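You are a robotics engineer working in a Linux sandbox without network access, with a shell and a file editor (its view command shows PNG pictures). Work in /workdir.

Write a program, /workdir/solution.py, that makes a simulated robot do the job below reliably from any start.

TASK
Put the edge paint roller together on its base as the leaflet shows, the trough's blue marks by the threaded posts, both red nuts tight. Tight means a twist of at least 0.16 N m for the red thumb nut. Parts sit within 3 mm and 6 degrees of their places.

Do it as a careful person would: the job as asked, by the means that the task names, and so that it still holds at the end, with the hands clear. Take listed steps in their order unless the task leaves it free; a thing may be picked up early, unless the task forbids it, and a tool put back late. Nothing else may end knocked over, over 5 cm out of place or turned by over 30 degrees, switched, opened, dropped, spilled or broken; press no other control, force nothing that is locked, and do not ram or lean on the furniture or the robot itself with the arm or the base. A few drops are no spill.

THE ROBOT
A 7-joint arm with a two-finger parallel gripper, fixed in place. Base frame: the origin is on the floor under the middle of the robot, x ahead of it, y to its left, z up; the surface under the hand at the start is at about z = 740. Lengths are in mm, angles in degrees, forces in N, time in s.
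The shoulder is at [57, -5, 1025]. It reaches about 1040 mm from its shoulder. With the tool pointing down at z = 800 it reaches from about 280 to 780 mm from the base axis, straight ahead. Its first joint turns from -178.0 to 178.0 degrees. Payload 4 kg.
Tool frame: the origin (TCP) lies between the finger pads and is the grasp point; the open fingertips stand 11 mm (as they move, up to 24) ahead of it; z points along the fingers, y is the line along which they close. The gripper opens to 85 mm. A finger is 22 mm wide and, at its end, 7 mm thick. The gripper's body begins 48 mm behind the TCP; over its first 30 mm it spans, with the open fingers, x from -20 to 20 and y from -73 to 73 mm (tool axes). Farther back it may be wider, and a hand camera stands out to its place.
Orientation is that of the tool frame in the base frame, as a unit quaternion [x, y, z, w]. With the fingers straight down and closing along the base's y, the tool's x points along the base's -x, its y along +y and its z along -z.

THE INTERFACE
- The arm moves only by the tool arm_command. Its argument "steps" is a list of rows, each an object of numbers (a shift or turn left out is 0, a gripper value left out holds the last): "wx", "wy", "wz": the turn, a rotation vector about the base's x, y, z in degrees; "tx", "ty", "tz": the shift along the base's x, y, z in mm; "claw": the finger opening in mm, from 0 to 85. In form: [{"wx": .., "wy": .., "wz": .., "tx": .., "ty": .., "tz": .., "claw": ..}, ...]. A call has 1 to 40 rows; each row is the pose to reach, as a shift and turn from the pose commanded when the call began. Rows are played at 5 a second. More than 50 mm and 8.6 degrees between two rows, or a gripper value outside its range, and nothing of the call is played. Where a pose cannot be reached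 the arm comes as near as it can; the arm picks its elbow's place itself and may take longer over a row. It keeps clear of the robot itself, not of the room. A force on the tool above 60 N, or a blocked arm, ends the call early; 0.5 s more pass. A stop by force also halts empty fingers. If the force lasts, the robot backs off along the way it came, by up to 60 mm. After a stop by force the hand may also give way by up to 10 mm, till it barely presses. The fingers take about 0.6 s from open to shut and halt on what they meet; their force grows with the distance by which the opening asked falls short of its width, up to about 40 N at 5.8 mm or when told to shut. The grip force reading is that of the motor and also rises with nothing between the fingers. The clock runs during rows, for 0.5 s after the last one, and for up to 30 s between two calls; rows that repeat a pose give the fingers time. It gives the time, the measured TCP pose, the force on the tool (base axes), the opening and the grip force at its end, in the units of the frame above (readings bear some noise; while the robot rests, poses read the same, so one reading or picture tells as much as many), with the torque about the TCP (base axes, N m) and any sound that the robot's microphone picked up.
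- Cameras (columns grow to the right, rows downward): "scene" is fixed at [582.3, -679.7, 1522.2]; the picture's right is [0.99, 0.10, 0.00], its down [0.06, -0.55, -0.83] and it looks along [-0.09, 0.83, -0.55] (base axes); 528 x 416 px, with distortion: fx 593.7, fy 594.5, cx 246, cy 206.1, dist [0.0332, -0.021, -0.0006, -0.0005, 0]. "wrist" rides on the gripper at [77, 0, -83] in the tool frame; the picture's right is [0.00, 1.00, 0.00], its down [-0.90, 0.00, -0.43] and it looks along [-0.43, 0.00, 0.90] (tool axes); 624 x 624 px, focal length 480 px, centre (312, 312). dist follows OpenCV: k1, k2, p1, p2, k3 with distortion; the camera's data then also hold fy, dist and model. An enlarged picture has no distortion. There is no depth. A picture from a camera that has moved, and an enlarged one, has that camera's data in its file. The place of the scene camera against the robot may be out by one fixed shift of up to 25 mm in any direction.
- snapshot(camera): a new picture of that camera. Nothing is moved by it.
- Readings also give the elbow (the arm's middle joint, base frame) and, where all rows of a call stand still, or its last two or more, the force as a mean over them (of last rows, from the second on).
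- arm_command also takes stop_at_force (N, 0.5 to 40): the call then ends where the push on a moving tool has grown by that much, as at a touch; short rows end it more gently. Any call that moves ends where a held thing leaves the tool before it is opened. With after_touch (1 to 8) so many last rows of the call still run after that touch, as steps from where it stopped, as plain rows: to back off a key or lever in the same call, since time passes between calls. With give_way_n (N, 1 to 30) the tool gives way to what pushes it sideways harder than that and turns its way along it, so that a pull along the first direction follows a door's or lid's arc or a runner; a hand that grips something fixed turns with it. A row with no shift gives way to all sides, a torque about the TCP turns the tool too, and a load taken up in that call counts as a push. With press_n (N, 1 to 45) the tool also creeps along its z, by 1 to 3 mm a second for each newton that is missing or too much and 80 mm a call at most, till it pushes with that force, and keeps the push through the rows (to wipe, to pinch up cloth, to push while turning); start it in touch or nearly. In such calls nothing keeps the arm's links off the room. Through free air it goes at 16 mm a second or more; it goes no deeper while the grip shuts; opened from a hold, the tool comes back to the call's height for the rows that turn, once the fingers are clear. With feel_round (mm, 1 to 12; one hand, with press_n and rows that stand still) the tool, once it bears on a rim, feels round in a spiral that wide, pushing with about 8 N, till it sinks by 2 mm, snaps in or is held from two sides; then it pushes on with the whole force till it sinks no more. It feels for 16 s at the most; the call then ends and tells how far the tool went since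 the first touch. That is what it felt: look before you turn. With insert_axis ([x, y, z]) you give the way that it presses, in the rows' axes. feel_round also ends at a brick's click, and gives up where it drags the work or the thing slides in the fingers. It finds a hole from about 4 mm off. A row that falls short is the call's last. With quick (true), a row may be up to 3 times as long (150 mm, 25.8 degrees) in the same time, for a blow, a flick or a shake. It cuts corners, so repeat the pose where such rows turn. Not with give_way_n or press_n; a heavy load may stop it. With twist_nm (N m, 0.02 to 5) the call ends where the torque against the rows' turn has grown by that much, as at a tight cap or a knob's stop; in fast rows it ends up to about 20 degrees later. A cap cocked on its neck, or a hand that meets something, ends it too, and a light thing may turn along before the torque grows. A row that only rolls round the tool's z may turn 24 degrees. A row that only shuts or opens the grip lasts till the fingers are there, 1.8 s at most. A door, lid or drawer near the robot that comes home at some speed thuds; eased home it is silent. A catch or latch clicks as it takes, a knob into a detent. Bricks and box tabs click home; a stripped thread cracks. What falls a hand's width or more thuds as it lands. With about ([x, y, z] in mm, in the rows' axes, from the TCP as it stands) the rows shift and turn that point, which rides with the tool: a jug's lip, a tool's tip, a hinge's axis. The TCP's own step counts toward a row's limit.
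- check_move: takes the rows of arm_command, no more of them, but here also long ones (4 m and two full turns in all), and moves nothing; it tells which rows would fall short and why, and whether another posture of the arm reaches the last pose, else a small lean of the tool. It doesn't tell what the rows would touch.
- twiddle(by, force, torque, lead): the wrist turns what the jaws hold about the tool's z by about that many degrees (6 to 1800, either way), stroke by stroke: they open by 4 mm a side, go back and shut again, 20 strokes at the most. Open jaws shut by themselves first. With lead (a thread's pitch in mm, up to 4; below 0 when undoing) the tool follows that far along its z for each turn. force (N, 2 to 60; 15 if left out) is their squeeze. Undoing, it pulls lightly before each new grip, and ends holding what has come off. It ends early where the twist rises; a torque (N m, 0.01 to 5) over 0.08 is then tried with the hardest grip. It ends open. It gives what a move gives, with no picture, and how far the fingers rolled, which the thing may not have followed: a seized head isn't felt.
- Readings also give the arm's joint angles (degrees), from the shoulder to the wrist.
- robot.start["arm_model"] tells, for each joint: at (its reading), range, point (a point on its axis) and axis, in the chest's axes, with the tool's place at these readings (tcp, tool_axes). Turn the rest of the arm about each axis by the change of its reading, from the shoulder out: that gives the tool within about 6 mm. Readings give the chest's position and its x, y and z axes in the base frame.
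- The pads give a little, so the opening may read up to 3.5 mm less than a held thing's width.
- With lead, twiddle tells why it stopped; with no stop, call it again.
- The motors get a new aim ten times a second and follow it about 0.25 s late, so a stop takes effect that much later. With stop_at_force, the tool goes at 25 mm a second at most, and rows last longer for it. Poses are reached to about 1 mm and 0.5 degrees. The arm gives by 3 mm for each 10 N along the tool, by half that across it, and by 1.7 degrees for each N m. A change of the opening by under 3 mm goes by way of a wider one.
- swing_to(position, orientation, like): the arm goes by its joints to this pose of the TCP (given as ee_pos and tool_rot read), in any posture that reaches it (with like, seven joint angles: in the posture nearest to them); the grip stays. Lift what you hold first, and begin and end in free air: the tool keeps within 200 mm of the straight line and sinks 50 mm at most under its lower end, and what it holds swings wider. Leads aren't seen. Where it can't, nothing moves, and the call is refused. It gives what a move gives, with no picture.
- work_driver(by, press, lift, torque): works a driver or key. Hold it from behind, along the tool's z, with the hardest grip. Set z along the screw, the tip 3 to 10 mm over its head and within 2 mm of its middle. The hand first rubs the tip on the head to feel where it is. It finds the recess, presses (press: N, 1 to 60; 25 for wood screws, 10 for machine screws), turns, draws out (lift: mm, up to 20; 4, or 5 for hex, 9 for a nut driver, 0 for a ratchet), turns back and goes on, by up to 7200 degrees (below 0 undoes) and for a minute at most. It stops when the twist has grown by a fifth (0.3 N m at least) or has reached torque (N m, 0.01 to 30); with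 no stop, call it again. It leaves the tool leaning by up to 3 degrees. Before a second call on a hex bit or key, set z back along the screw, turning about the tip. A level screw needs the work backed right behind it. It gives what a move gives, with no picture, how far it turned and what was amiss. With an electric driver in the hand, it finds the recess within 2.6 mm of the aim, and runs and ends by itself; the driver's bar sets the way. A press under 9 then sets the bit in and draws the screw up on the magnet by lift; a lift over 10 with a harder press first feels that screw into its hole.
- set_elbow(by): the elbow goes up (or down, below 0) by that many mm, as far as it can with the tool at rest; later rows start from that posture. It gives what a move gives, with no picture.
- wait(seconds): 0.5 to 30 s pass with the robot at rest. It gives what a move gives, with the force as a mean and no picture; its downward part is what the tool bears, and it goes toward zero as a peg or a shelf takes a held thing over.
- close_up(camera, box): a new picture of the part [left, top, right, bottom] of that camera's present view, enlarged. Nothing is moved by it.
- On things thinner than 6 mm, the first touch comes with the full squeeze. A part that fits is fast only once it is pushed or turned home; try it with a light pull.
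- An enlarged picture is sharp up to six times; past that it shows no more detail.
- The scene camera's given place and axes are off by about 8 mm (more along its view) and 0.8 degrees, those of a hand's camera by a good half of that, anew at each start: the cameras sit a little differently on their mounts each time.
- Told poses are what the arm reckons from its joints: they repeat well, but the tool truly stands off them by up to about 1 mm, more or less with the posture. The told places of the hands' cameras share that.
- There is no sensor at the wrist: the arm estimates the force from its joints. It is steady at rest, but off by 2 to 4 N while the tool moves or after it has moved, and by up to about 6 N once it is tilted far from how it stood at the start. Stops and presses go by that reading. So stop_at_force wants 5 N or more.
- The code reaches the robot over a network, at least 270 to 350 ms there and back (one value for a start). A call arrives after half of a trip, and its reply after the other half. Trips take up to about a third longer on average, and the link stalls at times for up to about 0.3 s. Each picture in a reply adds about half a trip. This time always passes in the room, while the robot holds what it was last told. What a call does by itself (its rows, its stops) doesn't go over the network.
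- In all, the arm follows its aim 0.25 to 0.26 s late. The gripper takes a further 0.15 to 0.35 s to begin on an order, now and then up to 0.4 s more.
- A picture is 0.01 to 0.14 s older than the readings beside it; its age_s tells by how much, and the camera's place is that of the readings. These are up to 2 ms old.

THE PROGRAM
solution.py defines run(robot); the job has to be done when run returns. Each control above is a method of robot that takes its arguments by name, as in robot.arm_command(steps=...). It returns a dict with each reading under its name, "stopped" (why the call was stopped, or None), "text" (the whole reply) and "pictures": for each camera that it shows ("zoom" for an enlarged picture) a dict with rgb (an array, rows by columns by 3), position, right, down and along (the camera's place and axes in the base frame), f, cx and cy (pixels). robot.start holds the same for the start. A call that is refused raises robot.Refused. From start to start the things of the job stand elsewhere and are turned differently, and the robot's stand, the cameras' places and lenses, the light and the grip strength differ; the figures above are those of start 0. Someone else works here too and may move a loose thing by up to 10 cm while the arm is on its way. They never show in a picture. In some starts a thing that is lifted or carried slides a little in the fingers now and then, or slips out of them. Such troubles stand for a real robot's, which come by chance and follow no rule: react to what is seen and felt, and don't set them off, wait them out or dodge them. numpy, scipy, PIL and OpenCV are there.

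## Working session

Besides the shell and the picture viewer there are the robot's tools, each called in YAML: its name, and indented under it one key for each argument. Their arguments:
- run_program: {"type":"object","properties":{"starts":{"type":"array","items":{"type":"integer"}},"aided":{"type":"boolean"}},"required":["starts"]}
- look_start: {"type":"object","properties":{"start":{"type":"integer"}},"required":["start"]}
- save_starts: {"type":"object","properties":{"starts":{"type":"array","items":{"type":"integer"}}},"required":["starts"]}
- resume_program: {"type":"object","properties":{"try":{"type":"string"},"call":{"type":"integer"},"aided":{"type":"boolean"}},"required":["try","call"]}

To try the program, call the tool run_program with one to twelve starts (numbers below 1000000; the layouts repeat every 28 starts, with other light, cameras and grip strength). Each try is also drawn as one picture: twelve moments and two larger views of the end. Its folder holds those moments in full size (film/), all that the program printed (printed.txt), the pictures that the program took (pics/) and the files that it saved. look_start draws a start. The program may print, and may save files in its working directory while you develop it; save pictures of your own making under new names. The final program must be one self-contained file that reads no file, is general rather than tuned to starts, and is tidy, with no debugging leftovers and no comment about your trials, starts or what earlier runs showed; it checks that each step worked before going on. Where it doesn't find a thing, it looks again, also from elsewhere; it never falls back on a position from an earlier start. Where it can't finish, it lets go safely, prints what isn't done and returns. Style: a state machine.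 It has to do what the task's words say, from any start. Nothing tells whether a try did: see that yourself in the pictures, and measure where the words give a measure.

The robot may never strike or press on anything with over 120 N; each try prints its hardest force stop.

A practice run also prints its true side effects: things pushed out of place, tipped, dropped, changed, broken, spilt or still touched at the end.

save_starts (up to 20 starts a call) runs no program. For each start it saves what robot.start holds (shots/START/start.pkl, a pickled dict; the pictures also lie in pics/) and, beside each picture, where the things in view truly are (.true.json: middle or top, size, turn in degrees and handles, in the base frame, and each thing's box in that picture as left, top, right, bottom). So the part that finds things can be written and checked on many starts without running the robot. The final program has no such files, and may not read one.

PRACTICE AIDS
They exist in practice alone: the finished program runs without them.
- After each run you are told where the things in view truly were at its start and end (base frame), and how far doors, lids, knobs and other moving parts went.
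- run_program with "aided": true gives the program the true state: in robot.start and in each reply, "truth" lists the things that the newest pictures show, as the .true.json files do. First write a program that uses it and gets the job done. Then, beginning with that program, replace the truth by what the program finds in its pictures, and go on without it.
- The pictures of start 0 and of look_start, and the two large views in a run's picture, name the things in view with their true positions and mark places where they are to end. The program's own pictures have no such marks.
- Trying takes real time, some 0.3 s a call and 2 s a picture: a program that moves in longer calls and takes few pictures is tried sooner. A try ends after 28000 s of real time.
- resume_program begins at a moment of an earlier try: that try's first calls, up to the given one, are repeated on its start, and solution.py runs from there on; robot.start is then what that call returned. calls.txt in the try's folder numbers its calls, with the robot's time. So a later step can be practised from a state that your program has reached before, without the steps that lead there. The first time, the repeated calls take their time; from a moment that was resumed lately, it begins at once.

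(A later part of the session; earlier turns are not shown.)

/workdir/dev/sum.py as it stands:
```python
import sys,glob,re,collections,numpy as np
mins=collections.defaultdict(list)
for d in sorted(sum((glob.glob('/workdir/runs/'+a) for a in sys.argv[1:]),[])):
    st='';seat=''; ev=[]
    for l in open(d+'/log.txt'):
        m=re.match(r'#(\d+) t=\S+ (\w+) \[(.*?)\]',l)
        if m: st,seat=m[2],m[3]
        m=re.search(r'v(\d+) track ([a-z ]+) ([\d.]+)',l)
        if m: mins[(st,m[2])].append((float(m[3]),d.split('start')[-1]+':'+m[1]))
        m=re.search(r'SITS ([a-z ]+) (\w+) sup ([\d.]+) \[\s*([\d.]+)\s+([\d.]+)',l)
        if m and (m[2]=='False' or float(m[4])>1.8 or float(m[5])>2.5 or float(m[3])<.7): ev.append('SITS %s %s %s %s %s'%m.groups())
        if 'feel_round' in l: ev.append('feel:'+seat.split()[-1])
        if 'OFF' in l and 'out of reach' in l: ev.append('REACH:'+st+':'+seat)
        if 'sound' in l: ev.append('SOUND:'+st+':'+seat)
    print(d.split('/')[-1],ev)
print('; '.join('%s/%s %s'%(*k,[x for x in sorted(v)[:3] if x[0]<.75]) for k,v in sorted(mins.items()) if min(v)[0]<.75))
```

run_program:
  starts: [113,114,115,117,119,121,123,124,125,127]

```text
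start 113: the program ran to its end; ended at 1043 s after 225 calls; force stops 0; side effects: none; picture: runs/038_start113/film.png
truly, at the start (base frame, mm): roller base middle [545.0, 138.0, 780.0], turned -47.0 degrees; white paint trough middle [420.0, 216.0, 755.0], turned -64.0 degrees; roller cheek middle [469.0, 36.0, 763.0], turned 162.0 degrees; brass bearing middle [580.0, 359.0, 748.0], turned -10.0 degrees; black bearing keeper middle [612.0, 17.0, 758.0], turned -50.0 degrees; roller cheek middle [335.0, 272.0, 763.0], turned 97.0 degrees; brass bearing middle [262.0, 251.0, 748.0], turned 95.0 degrees; black bearing keeper middle [653.0, -32.0, 758.0], turned -50.0 degrees; grooved roller middle [760.0, 97.0, 768.0], turned -50.0 degrees; blue wiper middle [694.0, 43.0, 767.0], turned 40.0 degrees; trough lid middle [640.0, 254.0, 752.0], turned -8.0 degrees; red thumb nut middle [513.0, 0.0, 747.0], turned -63.0 degrees; red thumb nut middle [593.0, -109.0, 747.0], turned -80.0 degrees; closing tab middle [224.0, 649.0, 947.0], turned to 85.0 degrees (shut 0.0, open 100.0); brass cap nut middle [212.0, 400.0, 760.0], turned -45.0 degrees; brass cap nut middle [252.0, 361.0, 760.0], turned -45.0 degrees
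truly, at the end (base frame, mm): roller base middle [545.0, 138.0, 780.0], turned -47.0 degrees; white paint trough middle [544.0, 138.0, 769.0], turned -47.0 degrees; roller cheek middle [526.0, 177.0, 777.0], turned 133.0 degrees; brass bearing middle [525.0, 177.0, 792.0], turned -46.0 degrees; black bearing keeper middle [525.0, 177.0, 804.0], turned -46.0 degrees; roller cheek middle [583.0, 117.0, 777.0], turned -47.0 degrees; brass bearing middle [583.0, 118.0, 792.0], turned -47.0 degrees; black bearing keeper middle [583.0, 117.0, 804.0], turned -47.0 degrees; grooved roller middle [553.0, 147.0, 793.0], turned -46.0 degrees; blue wiper middle [574.0, 165.0, 779.0], turned -47.0 degrees; trough lid middle [521.0, 116.0, 790.0], turned -47.0 degrees; red thumb nut middle [543.0, 194.0, 815.0], turned -78.0 degrees; red thumb nut middle [601.0, 133.0, 815.0], turned -84.0 degrees; leaflet middle [684.0, 445.0, 873.0], turned -44.0 degrees; roller parts board middle [694.0, 43.0, 750.0], turned -50.0 degrees; brass handle collar middle [293.0, 398.0, 753.0], turned -45.0 degrees
truly, parts that move: closing tab turns from 0 (shut) to 100 (open) degrees: 85 at the start, 85 to 85 on the way, 85 at the end
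All parts sit in their places and both nuts are tight.

start 114: the program ran to its end; ended at 1444 s after 369 calls; force stops 0; side effects: none; picture: runs/038_start114/film.png
truly, at the start (base frame, mm): roller base middle [508.0, 337.0, 780.0], turned 120.0 degrees; white paint trough middle [320.0, 269.0, 755.0], turned -110.0 degrees; roller cheek middle [415.0, 459.0, 763.0], turned 13.0 degrees; brass bearing middle [253.0, 408.0, 748.0], turned 4.0 degrees; black bearing keeper middle [531.0, 106.0, 758.0], turned -43.0 degrees; roller cheek middle [290.0, 445.0, 763.0], turned -131.0 degrees; brass bearing middle [456.0, 187.0, 748.0], turned -100.0 degrees; black bearing keeper middle [577.0, 62.0, 758.0], turned -43.0 degrees; grooved roller middle [667.0, 204.0, 768.0], turned -43.0 degrees; blue wiper middle [609.0, 143.0, 767.0], turned 47.0 degrees; trough lid middle [400.0, 206.0, 752.0], turned 40.0 degrees; red thumb nut middle [469.0, 45.0, 747.0], turned -80.0 degrees; red thumb nut middle [520.0, 10.0, 747.0], turned -12.0 degrees; roller parts board middle [609.0, 143.0, 750.0], turned -43.0 degrees
truly, at the end (base frame, mm): roller base middle [507.0, 337.0, 780.0], turned 120.0 degrees; white paint trough middle [508.0, 337.0, 769.0], turned 120.0 degrees; roller cheek middle [517.0, 294.0, 777.0], turned -60.0 degrees; brass bearing middle [476.0, 367.0, 792.0], turned -60.0 degrees; black bearing keeper middle [517.0, 295.0, 804.0], turned -60.0 degrees; roller cheek middle [475.0, 367.0, 777.0], turned -60.0 degrees; brass bearing middle [517.0, 294.0, 792.0], turned -60.0 degrees; black bearing keeper middle [476.0, 366.0, 804.0], turned 120.0 degrees; grooved roller middle [496.0, 331.0, 793.0], turned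 -60.0 degrees; blue wiper middle [472.0, 318.0, 779.0], turned 119.0 degrees; trough lid middle [536.0, 354.0, 790.0], turned 120.0 degrees; red thumb nut middle [496.0, 282.0, 815.0], turned -98.0 degrees; red thumb nut middle [454.0, 355.0, 815.0], turned -90.0 degrees; leaflet middle [689.0, 451.0, 873.0], turned -44.0 degrees; brass corner stud middle [251.0, 576.0, 753.0], turned -45.0 degrees; brass corner stud middle [219.0, 545.0, 753.0], turned -45.0 degrees
right nut: the arm was stopped on its way (stopped in row 16: the held thing left the tool; the commanded pose is now the measured one)
right nut: it is not where it was
right nut: the arm was stopped on its way (stopped in row 22: the held thing left the tool; the commanded pose is now the measured one)
All parts sit in their places and both nuts are tight.

start 115: the program ran to its end; ended at 931 s after 209 calls; force stops 0; side effects: none; picture: runs/038_start115/film.png
truly, at the start (base frame, mm): roller base middle [435.0, 363.0, 780.0], turned -48.0 degrees; white paint trough middle [247.0, 344.0, 755.0], turned -116.0 degrees; roller cheek middle [296.0, 497.0, 763.0], turned -59.0 degrees; brass bearing middle [408.0, 592.0, 748.0], turned 68.0 degrees; black bearing keeper middle [545.0, 232.0, 758.0], turned -49.0 degrees; roller cheek middle [536.0, 432.0, 763.0], turned -134.0 degrees; brass bearing middle [379.0, 481.0, 748.0], turned -116.0 degrees; black bearing keeper middle [586.0, 184.0, 758.0], turned -49.0 degrees; grooved roller middle [690.0, 316.0, 768.0], turned -49.0 degrees; blue wiper middle [626.0, 260.0, 767.0], turned 41.0 degrees; trough lid middle [323.0, 234.0, 752.0], turned 143.0 degrees; red thumb nut middle [453.0, 117.0, 747.0], turned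 23.0 degrees; red thumb nut middle [594.0, 69.0, 747.0], turned -6.0 degrees; roller parts board middle [626.0, 260.0, 750.0], turned -49.0 degrees; brass cap nut middle [181.0, 502.0, 760.0], turned -45.0 degrees; fittings board middle [212.0, 573.0, 745.0], turned -45.0 degrees
truly, at the end (base frame, mm): roller base middle [435.0, 363.0, 780.0], turned -48.0 degrees; white paint trough middle [435.0, 363.0, 769.0], turned -48.0 degrees; roller cheek middle [472.0, 340.0, 777.0], turned -49.0 degrees; brass bearing middle [472.0, 340.0, 792.0], turned -49.0 degrees; black bearing keeper middle [472.0, 340.0, 804.0], turned -48.0 degrees; roller cheek middle [417.0, 402.0, 777.0], turned -48.0 degrees; brass bearing middle [417.0, 403.0, 792.0], turned -49.0 degrees; black bearing keeper middle [417.0, 404.0, 804.0], turned -48.0 degrees; grooved roller middle [444.0, 371.0, 793.0], turned -49.0 degrees; blue wiper middle [464.0, 390.0, 779.0], turned 132.0 degrees; trough lid middle [410.0, 342.0, 790.0], turned 132.0 degrees; red thumb nut middle [491.0, 356.0, 815.0], turned 5.0 degrees; red thumb nut middle [435.0, 419.0, 815.0], turned 10.0 degrees; brass handle collar middle [222.0, 539.0, 753.0], turned -45.0 degrees; brass cap nut middle [181.0, 502.0, 760.0], turned -45.0 degrees; brass corner stud middle [254.0, 580.0, 753.0], turned -45.0 degrees
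All parts sit in their places and both nuts are tight.

start 117: the program ran to its end; ended at 1100 s after 235 calls; force stops 0; side effects: none; picture: runs/038_start117/film.png
truly, at the start (base frame, mm): roller base middle [588.0, 222.0, 780.0], turned -52.0 degrees; white paint trough middle [420.0, 178.0, 755.0], turned -54.0 degrees; roller cheek middle [667.0, 366.0, 763.0], turned -90.0 degrees; brass bearing middle [494.0, 314.0, 748.0], turned -57.0 degrees; black bearing keeper middle [668.0, 78.0, 758.0], turned -52.0 degrees; roller cheek middle [531.0, 360.0, 763.0], turned 45.0 degrees; brass bearing middle [383.0, 268.0, 748.0], turned -167.0 degrees; black bearing keeper middle [708.0, 28.0, 758.0], turned -52.0 degrees; grooved roller middle [818.0, 155.0, 768.0], turned -52.0 degrees; blue wiper middle [751.0, 102.0, 767.0], turned 38.0 degrees; trough lid middle [387.0, 387.0, 752.0], turned 170.0 degrees; red thumb nut middle [555.0, 91.0, 747.0], turned -101.0 degrees; red thumb nut middle [592.0, -54.0, 747.0], turned 151.0 degrees; brass cap nut middle [247.0, 436.0, 760.0], turned -45.0 degrees; brass cap nut middle [287.0, 396.0, 760.0], turned -45.0 degrees; closing tab middle [260.0, 684.0, 947.0], turned to 85.0 degrees (shut 0.0, open 100.0)
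truly, at the end (base frame, mm): roller base middle [588.0, 222.0, 780.0], turned -52.0 degrees; white paint trough middle [588.0, 223.0, 769.0], turned -52.0 degrees; roller cheek middle [573.0, 264.0, 777.0], turned 128.0 degrees; brass bearing middle [623.0, 198.0, 792.0], turned -53.0 degrees; black bearing keeper middle [573.0, 264.0, 804.0], turned -52.0 degrees; roller cheek middle [624.0, 197.0, 777.0], turned -52.0 degrees; brass bearing middle [573.0, 264.0, 792.0], turned 127.0 degrees; black bearing keeper middle [624.0, 198.0, 804.0], turned -52.0 degrees; grooved roller middle [598.0, 231.0, 793.0], turned -53.0 degrees; blue wiper middle [621.0, 248.0, 779.0], turned -52.0 degrees; trough lid middle [563.0, 203.0, 790.0], turned 128.0 degrees; red thumb nut middle [592.0, 278.0, 815.0], turned -119.0 degrees; red thumb nut middle [643.0, 212.0, 815.0], turned 150.0 degrees; brass handle collar middle [328.0, 433.0, 753.0], turned -45.0 degrees; brass corner stud middle [361.0, 474.0, 753.0], turned -45.0 degrees; brass corner stud middle [392.0, 506.0, 753.0], turned -45.0 degrees
truly, parts that move: closing tab turns from 0 (shut) to 100 (open) degrees: 85 at the start, 85 to 85 on the way, 85 at the end; vanity case lid turns from 0 (shut) to 102 (open) degrees: 102 at the start, 102 to 102 on the way, 102 at the end
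All parts sit in their places and both nuts are tight.

start 119: the program ran to its end; ended at 1035 s after 245 calls; force stops 0; side effects: none; picture: runs/038_start119/film.png
truly, at the start (base frame, mm): roller base middle [536.0, 286.0, 780.0], turned -53.0 degrees; white paint trough middle [261.0, 363.0, 755.0], turned -163.0 degrees; roller cheek middle [386.0, 516.0, 763.0], turned -115.0 degrees; brass bearing middle [444.0, 449.0, 748.0], turned -57.0 degrees; black bearing keeper middle [556.0, 81.0, 758.0], turned -48.0 degrees; roller cheek middle [358.0, 195.0, 763.0], turned 87.0 degrees; brass bearing middle [472.0, 417.0, 748.0], turned 60.0 degrees; black bearing keeper middle [599.0, 34.0, 758.0], turned -48.0 degrees; grooved roller middle [700.0, 169.0, 768.0], turned -48.0 degrees; blue wiper middle [637.0, 112.0, 767.0], turned 42.0 degrees; trough lid middle [446.0, 43.0, 752.0], turned -176.0 degrees; red thumb nut middle [397.0, 139.0, 747.0], turned -148.0 degrees; red thumb nut middle [530.0, 6.0, 747.0], turned -133.0 degrees; leaflet middle [685.0, 493.0, 873.0], turned -53.0 degrees; brass handle collar middle [222.0, 468.0, 753.0], turned -45.0 degrees; brass corner stud middle [254.0, 509.0, 753.0], turned -45.0 degrees
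truly, at the end (base frame, mm): roller base middle [536.0, 286.0, 780.0], turned -52.0 degrees; white paint trough middle [537.0, 286.0, 769.0], turned -52.0 degrees; roller cheek middle [572.0, 260.0, 777.0], turned 127.0 degrees; brass bearing middle [572.0, 260.0, 792.0], turned -53.0 degrees; black bearing keeper middle [521.0, 327.0, 804.0], turned -52.0 degrees; roller cheek middle [522.0, 327.0, 777.0], turned 128.0 degrees; brass bearing middle [522.0, 327.0, 792.0], turned 127.0 degrees; black bearing keeper middle [572.0, 262.0, 804.0], turned -52.0 degrees; grooved roller middle [546.0, 294.0, 793.0], turned -53.0 degrees; blue wiper middle [570.0, 311.0, 779.0], turned 128.0 degrees; trough lid middle [512.0, 266.0, 790.0], turned 127.0 degrees; red thumb nut middle [540.0, 342.0, 815.0], turned -146.0 degrees; red thumb nut middle [591.0, 276.0, 815.0], turned -141.0 degrees; leaflet middle [685.0, 493.0, 873.0], turned -53.0 degrees; brass corner stud middle [286.0, 541.0, 753.0], turned -45.0 degrees; brass corner stud middle [254.0, 509.0, 753.0], turned -45.0 degrees
roller: it does not go in
right nut: the arm was stopped on its way (stopped in row 16: the held thing left the tool; the commanded pose is now the measured one)
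All parts sit in their places and both nuts are tight.

start 121: the program ran to its end; ended at 977 s after 216 calls; force stops 0; side effects: none; picture: runs/038_start121/film.png
truly, at the start (base frame, mm): roller base middle [530.0, 225.0, 780.0], turned -69.0 degrees; white paint trough middle [349.0, 159.0, 755.0], turned -150.0 degrees; roller cheek middle [463.0, 377.0, 763.0], turned 45.0 degrees; brass bearing middle [522.0, 412.0, 748.0], turned -96.0 degrees; black bearing keeper middle [601.0, 67.0, 758.0], turned -45.0 degrees; roller cheek middle [425.0, 358.0, 763.0], turned -121.0 degrees; brass bearing middle [457.0, 481.0, 748.0], turned -9.0 degrees; black bearing keeper middle [646.0, 22.0, 758.0], turned -45.0 degrees; grooved roller middle [741.0, 160.0, 768.0], turned -45.0 degrees; blue wiper middle [681.0, 101.0, 767.0], turned 45.0 degrees; trough lid middle [490.0, 67.0, 752.0], turned 117.0 degrees; red thumb nut middle [543.0, -33.0, 747.0], turned 15.0 degrees; red thumb nut middle [616.0, -62.0, 747.0], turned -79.0 degrees; roller parts board middle [681.0, 101.0, 750.0], turned -45.0 degrees
truly, at the end (base frame, mm): roller base middle [530.0, 225.0, 780.0], turned -69.0 degrees; white paint trough middle [530.0, 225.0, 769.0], turned -69.0 degrees; roller cheek middle [557.0, 191.0, 777.0], turned 111.0 degrees; brass bearing middle [528.0, 269.0, 792.0], turned -70.0 degrees; black bearing keeper middle [528.0, 268.0, 804.0], turned 111.0 degrees; roller cheek middle [527.0, 269.0, 777.0], turned -69.0 degrees; brass bearing middle [557.0, 190.0, 792.0], turned -70.0 degrees; black bearing keeper middle [557.0, 191.0, 804.0], turned -70.0 degrees; grooved roller middle [542.0, 229.0, 793.0], turned -70.0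 degrees; blue wiper middle [568.0, 240.0, 779.0], turned 111.0 degrees; trough lid middle [500.0, 213.0, 790.0], turned 111.0 degrees; red thumb nut middle [550.0, 277.0, 815.0], turned -12.0 degrees; red thumb nut middle [580.0, 199.0, 815.0], turned -76.0 degrees; brass corner stud middle [290.0, 474.0, 753.0], turned -45.0 degrees; brass handle collar middle [257.0, 433.0, 753.0], turned -45.0 degrees; leaflet middle [784.0, 396.0, 873.0], turned -52.0 degrees
truly, parts that move: light switch rocker turns from -7 (shut) to 7 (open) degrees: 7 at the start, 7 to 7 on the way, 7 at the end
All parts sit in their places and both nuts are tight.

start 123: the program ran to its end; ended at 1025 s after 240 calls; force stops 0; side effects: none; picture: runs/038_start123/film.png
truly, at the start (base frame, mm): roller base middle [600.0, 262.0, 780.0], turned -44.0 degrees; white paint trough middle [348.0, 319.0, 755.0], turned -111.0 degrees; roller cheek middle [529.0, 467.0, 763.0], turned -9.0 degrees; brass bearing middle [582.0, 503.0, 748.0], turned 159.0 degrees; black bearing keeper middle [653.0, 105.0, 758.0], turned -43.0 degrees; roller cheek middle [413.0, 376.0, 763.0], turned 19.0 degrees; brass bearing middle [676.0, 380.0, 748.0], turned 112.0 degrees; black bearing keeper middle [700.0, 61.0, 758.0], turned -43.0 degrees; grooved roller middle [789.0, 204.0, 768.0], turned -43.0 degrees; blue wiper middle [731.0, 142.0, 767.0], turned 47.0 degrees; trough lid middle [479.0, 525.0, 752.0], turned -114.0 degrees; red thumb nut middle [513.0, 159.0, 747.0], turned -136.0 degrees; red thumb nut middle [563.0, 69.0, 747.0], turned -75.0 degrees; roller parts board middle [731.0, 142.0, 750.0], turned -43.0 degrees
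truly, at the end (base frame, mm): roller base middle [600.0, 263.0, 780.0], turned -44.0 degrees; white paint trough middle [600.0, 263.0, 769.0], turned -44.0 degrees; roller cheek middle [579.0, 301.0, 777.0], turned -44.0 degrees; brass bearing middle [579.0, 301.0, 792.0], turned 136.0 degrees; black bearing keeper middle [579.0, 302.0, 804.0], turned -44.0 degrees; roller cheek middle [639.0, 243.0, 777.0], turned -44.0 degrees; brass bearing middle [640.0, 243.0, 792.0], turned 136.0 degrees; black bearing keeper middle [639.0, 243.0, 804.0], turned -44.0 degrees; grooved roller middle [608.0, 273.0, 793.0], turned -44.0 degrees; blue wiper middle [628.0, 292.0, 779.0], turned -43.0 degrees; trough lid middle [577.0, 239.0, 790.0], turned 136.0 degrees; red thumb nut middle [595.0, 318.0, 815.0], turned -133.0 degrees; red thumb nut middle [656.0, 260.0, 815.0], turned -107.0 degrees; leaflet middle [788.0, 548.0, 873.0], turned -54.0 degrees; brass handle collar middle [328.0, 504.0, 753.0], turned -45.0 degrees; brass corner stud middle [360.0, 545.0, 753.0], turned -45.0 degrees
left cheek: the arm was stopped on its way (stopped in row 15: the held thing left the tool; the commanded pose is now the measured one)
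All parts sit in their places and both nuts are tight.

start 124: the program ran to its end; ended at 1002 s after 231 calls; force stops 0; side effects: none; picture: runs/038_start124/film.png
truly, at the start (base frame, mm): roller base middle [586.0, 413.0, 780.0], turned -49.0 degrees; white paint trough middle [377.0, 353.0, 755.0], turned -171.0 degrees; roller cheek middle [471.0, 511.0, 763.0], turned -99.0 degrees; brass bearing middle [382.0, 558.0, 748.0], turned -23.0 degrees; black bearing keeper middle [605.0, 211.0, 758.0], turned -39.0 degrees; roller cheek middle [458.0, 399.0, 763.0], turned -125.0 degrees; brass bearing middle [442.0, 628.0, 748.0], turned 142.0 degrees; black bearing keeper middle [655.0, 171.0, 758.0], turned -39.0 degrees; grooved roller middle [733.0, 320.0, 768.0], turned -39.0 degrees; blue wiper middle [680.0, 253.0, 767.0], turned 51.0 degrees; trough lid middle [510.0, 278.0, 752.0], turned -21.0 degrees; red thumb nut middle [525.0, 187.0, 747.0], turned -129.0 degrees; red thumb nut middle [577.0, 125.0, 747.0], turned -104.0 degrees; brass cap nut middle [252.0, 573.0, 760.0], turned -45.0 degrees; brass cap nut middle [212.0, 612.0, 760.0], turned -45.0 degrees
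truly, at the end (base frame, mm): roller base middle [586.0, 413.0, 780.0], turned -49.0 degrees; white paint trough middle [587.0, 413.0, 769.0], turned -50.0 degrees; roller cheek middle [569.0, 453.0, 777.0], turned -49.0 degrees; brass bearing middle [569.0, 453.0, 792.0], turned -50.0 degrees; black bearing keeper middle [569.0, 454.0, 804.0], turned -49.0 degrees; roller cheek middle [623.0, 389.0, 777.0], turned -49.0 degrees; brass bearing middle [624.0, 389.0, 792.0], turned 131.0 degrees; black bearing keeper middle [623.0, 390.0, 804.0], turned -49.0 degrees; grooved roller middle [597.0, 421.0, 793.0], turned -50.0 degrees; blue wiper middle [618.0, 439.0, 779.0], turned 131.0 degrees; trough lid middle [562.0, 392.0, 790.0], turned -50.0 degrees; red thumb nut middle [642.0, 405.0, 815.0], turned -128.0 degrees; red thumb nut middle [587.0, 469.0, 815.0], turned -91.0 degrees; leaflet middle [742.0, 566.0, 873.0], turned -52.0 degrees; brass corner stud middle [325.0, 651.0, 753.0], turned -45.0 degrees; brass handle collar middle [293.0, 610.0, 753.0], turned -45.0 degrees
right keeper: the hand could not rise (stopped in row 5: the held thing left the tool; the commanded pose is now the measured one)
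All parts sit in their places and both nuts are tight.

start 125: the program ran to its end; ended at 1069 s after 236 calls; force stops 0; side effects: none; picture: runs/038_start125/film.png
truly, at the start (base frame, mm): roller base middle [550.0, 359.0, 780.0], turned 41.0 degrees; white paint trough middle [315.0, 341.0, 755.0], turned 180.0 degrees; roller cheek middle [474.0, 454.0, 763.0], turned 159.0 degrees; brass bearing middle [434.0, 556.0, 748.0], turned -41.0 degrees; black bearing keeper middle [618.0, 198.0, 758.0], turned -35.0 degrees; roller cheek middle [586.0, 545.0, 763.0], turned 49.0 degrees; brass bearing middle [446.0, 246.0, 748.0], turned 128.0 degrees; black bearing keeper middle [671.0, 162.0, 758.0], turned -35.0 degrees; grooved roller middle [738.0, 316.0, 768.0], turned -35.0 degrees; blue wiper middle [690.0, 246.0, 767.0], turned 55.0 degrees; trough lid middle [377.0, 262.0, 752.0], turned -126.0 degrees; red thumb nut middle [590.0, 82.0, 747.0], turned 71.0 degrees; red thumb nut middle [598.0, -13.0, 747.0], turned -5.0 degrees; roller parts board middle [690.0, 246.0, 750.0], turned -35.0 degrees
truly, at the end (base frame, mm): roller base middle [550.0, 360.0, 780.0], turned 42.0 degrees; white paint trough middle [549.0, 360.0, 769.0], turned 42.0 degrees; roller cheek middle [510.0, 341.0, 777.0], turned -138.0 degrees; brass bearing middle [509.0, 341.0, 792.0], turned -139.0 degrees; black bearing keeper middle [509.0, 342.0, 804.0], turned 42.0 degrees; roller cheek middle [572.0, 397.0, 777.0], turned 42.0 degrees; brass bearing middle [573.0, 397.0, 792.0], turned -138.0 degrees; black bearing keeper middle [572.0, 397.0, 804.0], turned 42.0 degrees; grooved roller middle [540.0, 368.0, 793.0], turned 41.0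 degrees; blue wiper middle [523.0, 390.0, 779.0], turned 42.0 degrees; trough lid middle [571.0, 335.0, 790.0], turned -138.0 degrees; red thumb nut middle [494.0, 359.0, 815.0], turned 81.0 degrees; red thumb nut middle [557.0, 415.0, 815.0], turned 1.0 degrees; brass corner stud middle [325.0, 580.0, 753.0], turned -45.0 degrees; brass handle collar middle [293.0, 539.0, 753.0], turned -45.0 degrees; brass corner stud middle [357.0, 612.0, 753.0], turned -45.0 degrees
All parts sit in their places and both nuts are tight.

start 127: the program ran to its end; ended at 1223 s after 305 calls; force stops 0; side effects: none; picture: runs/038_start127/film.png
truly, at the start (base frame, mm): roller base middle [590.0, 262.0, 780.0], turned -50.0 degrees; white paint trough middle [343.0, 306.0, 755.0], turned 24.0 degrees; roller cheek middle [441.0, 428.0, 763.0], turned 80.0 degrees; brass bearing middle [524.0, 371.0, 748.0], turned -19.0 degrees; black bearing keeper middle [676.0, 127.0, 758.0], turned -48.0 degrees; roller cheek middle [442.0, 226.0, 763.0], turned -126.0 degrees; brass bearing middle [728.0, 365.0, 748.0], turned -153.0 degrees; black bearing keeper middle [719.0, 80.0, 758.0], turned -48.0 degrees; grooved roller middle [820.0, 214.0, 768.0], turned -48.0 degrees; blue wiper middle [757.0, 157.0, 767.0], turned 42.0 degrees; trough lid middle [703.0, 317.0, 752.0], turned 141.0 degrees; red thumb nut middle [508.0, 192.0, 747.0], turned -33.0 degrees; red thumb nut middle [575.0, 78.0, 747.0], turned -101.0 degrees; roller parts board middle [757.0, 157.0, 750.0], turned -48.0 degrees
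truly, at the end (base frame, mm): roller base middle [590.0, 262.0, 780.0], turned -50.0 degrees; white paint trough middle [590.0, 262.0, 769.0], turned -50.0 degrees; roller cheek middle [573.0, 303.0, 777.0], turned -50.0 degrees; brass bearing middle [573.0, 303.0, 792.0], turned -50.0 degrees; black bearing keeper middle [572.0, 303.0, 804.0], turned -50.0 degrees; roller cheek middle [627.0, 238.0, 777.0], turned 130.0 degrees; brass bearing middle [627.0, 238.0, 792.0], turned 130.0 degrees; black bearing keeper middle [626.0, 239.0, 804.0], turned -50.0 degrees; grooved roller middle [600.0, 270.0, 793.0], turned -50.0 degrees; blue wiper middle [620.0, 288.0, 779.0], turned -50.0 degrees; trough lid middle [565.0, 241.0, 790.0], turned 131.0 degrees; red thumb nut middle [645.0, 254.0, 815.0], turned -80.0 degrees; red thumb nut middle [591.0, 318.0, 815.0], turned -124.0 degrees; brass handle collar middle [328.0, 504.0, 753.0], turned -45.0 degrees; leaflet middle [836.0, 487.0, 873.0], turned -41.0 degrees; brass corner stud middle [360.0, 545.0, 753.0], turned -45.0 degrees
trough: it is not where it was
trough: the arm was stopped on its way (stopped in row 7: the held thing left the tool; the commanded pose is now the measured one)
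left cheek: the arm was stopped on its way (stopped in row 15: the held thing left the tool; the commanded pose is now the measured one)
wiper: the arm was stopped on its way (stopped in row 12: the held thing left the tool; the commanded pose is now the measured one)
All parts sit in their places and both nuts are tight.
```

```bash
cd /workdir && grep FINAL runs/038*/log.txt | cut -c1-420; python3 dev/sum.py '038*' | cut -c1-220 | head -60; cat dev/build.sh; wc -l dev/src/*.py
```

```text
runs/038_start113/log.txt:FINAL tr 0.4/0.3 ch 0.5/0.6 ch 1.1/0.2 wi 0.6/0.4 ro 0.9/0.8 ke 0.9/1.2 ke 0.8/0.2 nu 0.1/0.1 nu 0.1/0.1 li 0.6/0.2
runs/038_start114/log.txt:FINAL tr 0.9/0.3 ch 0.5/0.2 ch 0.3/0.5 wi 0.8/0.7 ro 0.8/0.4 ke 0.8/0.1 ke 1.2/0.4 nu 0.6/0.1 nu 0.4/0.1 li 1.0/0.5
runs/038_start115/log.txt:FINAL tr 0.7/0.1 ch 0.9/0.5 ch 0.9/0.5 wi 0.9/0.2 ro 1.5/0.5 ke 0.6/0.1 ke 0.9/0.3 nu 0.4/0.1 nu 0.4/0.1 li 1.0/0.4
runs/038_start117/log.txt:FINAL tr 0.6/0.5 ch 0.8/0.2 ch 0.8/0.3 wi 0.9/1.2 ro 1.0/0.6 ke 0.8/0.1 ke 0.3/0.1 nu 0.6/0.1 nu 0.8/0.0 li 0.9/0.3
runs/038_start119/log.txt:FINAL tr 1.1/0.3 ch 1.3/0.2 ch 0.7/0.9 wi 1.4/0.3 ro 0.9/0.8 ke 0.7/0.1 ke 0.6/0.3 nu 0.3/0.1 nu 0.4/0.2 li 1.6/0.2
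runs/038_start121/log.txt:FINAL tr 0.6/0.3 ch 0.2/0.2 ch 1.0/0.1 wi 0.5/0.1 ro 0.7/0.7 ke 0.6/0.5 ke 0.6/0.9 nu 0.1/0.1 nu 0.3/0.1 li 0.6/0.5
runs/038_start123/log.txt:FINAL tr 0.8/0.5 ch 0.6/0.4 ch 1.0/0.4 wi 0.9/1.1 ro 0.5/0.0 ke 0.3/0.0 ke 0.6/0.3 nu 0.5/0.1 nu 0.6/0.0 li 0.8/0.4
runs/038_start124/log.txt:FINAL tr 1.1/0.2 ch 0.9/0.2 ch 0.5/1.4 wi 1.4/0.4 ro 1.6/0.4 ke 0.5/0.3 ke 0.4/0.2 nu 0.3/0.1 nu 0.4/0.1 li 0.7/0.2
runs/038_start125/log.txt:FINAL tr 0.9/0.1 ch 0.8/0.1 ch 1.0/0.1 wi 0.7/0.4 ro 1.5/0.8 ke 0.5/0.2 ke 0.6/0.4 nu 0.8/0.1 nu 0.7/0.2 li 0.8/0.3
runs/038_start127/log.txt:FINAL tr 0.8/0.3 ch 0.3/0.3 ch 0.6/1.2 wi 0.2/0.2 ro 1.2/0.2 ke 0.4/0.1 ke 0.3/0.1 nu 0.6/0.1 nu 0.5/0.0 li 1.0/0.9
038_start113 ['feel:bearing', 'feel:bearing', 'feel:keeper']
038_start114 ['feel:bearing']
038_start115 ['feel:bearing', 'feel:bearing']
038_start117 ['feel:bearing', 'feel:keeper']
038_start119 ['feel:bearing', 'feel:roller']
038_start121 ['feel:keeper']
038_start123 []
038_start124 []
038_start125 ['feel:bearing', 'feel:bearing', 'SITS roller True 0.95 1.83 0.73', 'feel:keeper', 'feel:keeper']
038_start127 ['feel:bearing', 'feel:bearing']
align/base [(0.62, '117:64'), (0.68, '117:43'), (0.68, '119:45')]; align/nut [(0.59, '124:63'), (0.65, '124:60')]; approach/nut [(0.0, '114:70')]; approach/roller [(0.69, '115:40')]; approach/trough [(0.1, '127:22')]; ve
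#!/bin/bash
# usage: build.sh [extra files appended]
cd /workdir; cat dev/src/*.py "$@" > solution.py; python3 -c "import solution" && wc -l solution.py
    85 dev/src/00_head.py
   158 dev/src/10_shape.py
   116 dev/src/20_parts.py
    66 dev/src/22_hand.py
   244 dev/src/24_kinds.py
   243 dev/src/30_view.py
   129 dev/src/40_find.py
   261 dev/src/50_arm.py
   136 dev/src/55_plan.py
   293 dev/src/60_bench.py
   365 dev/src/70_job.py
  2096 total
```

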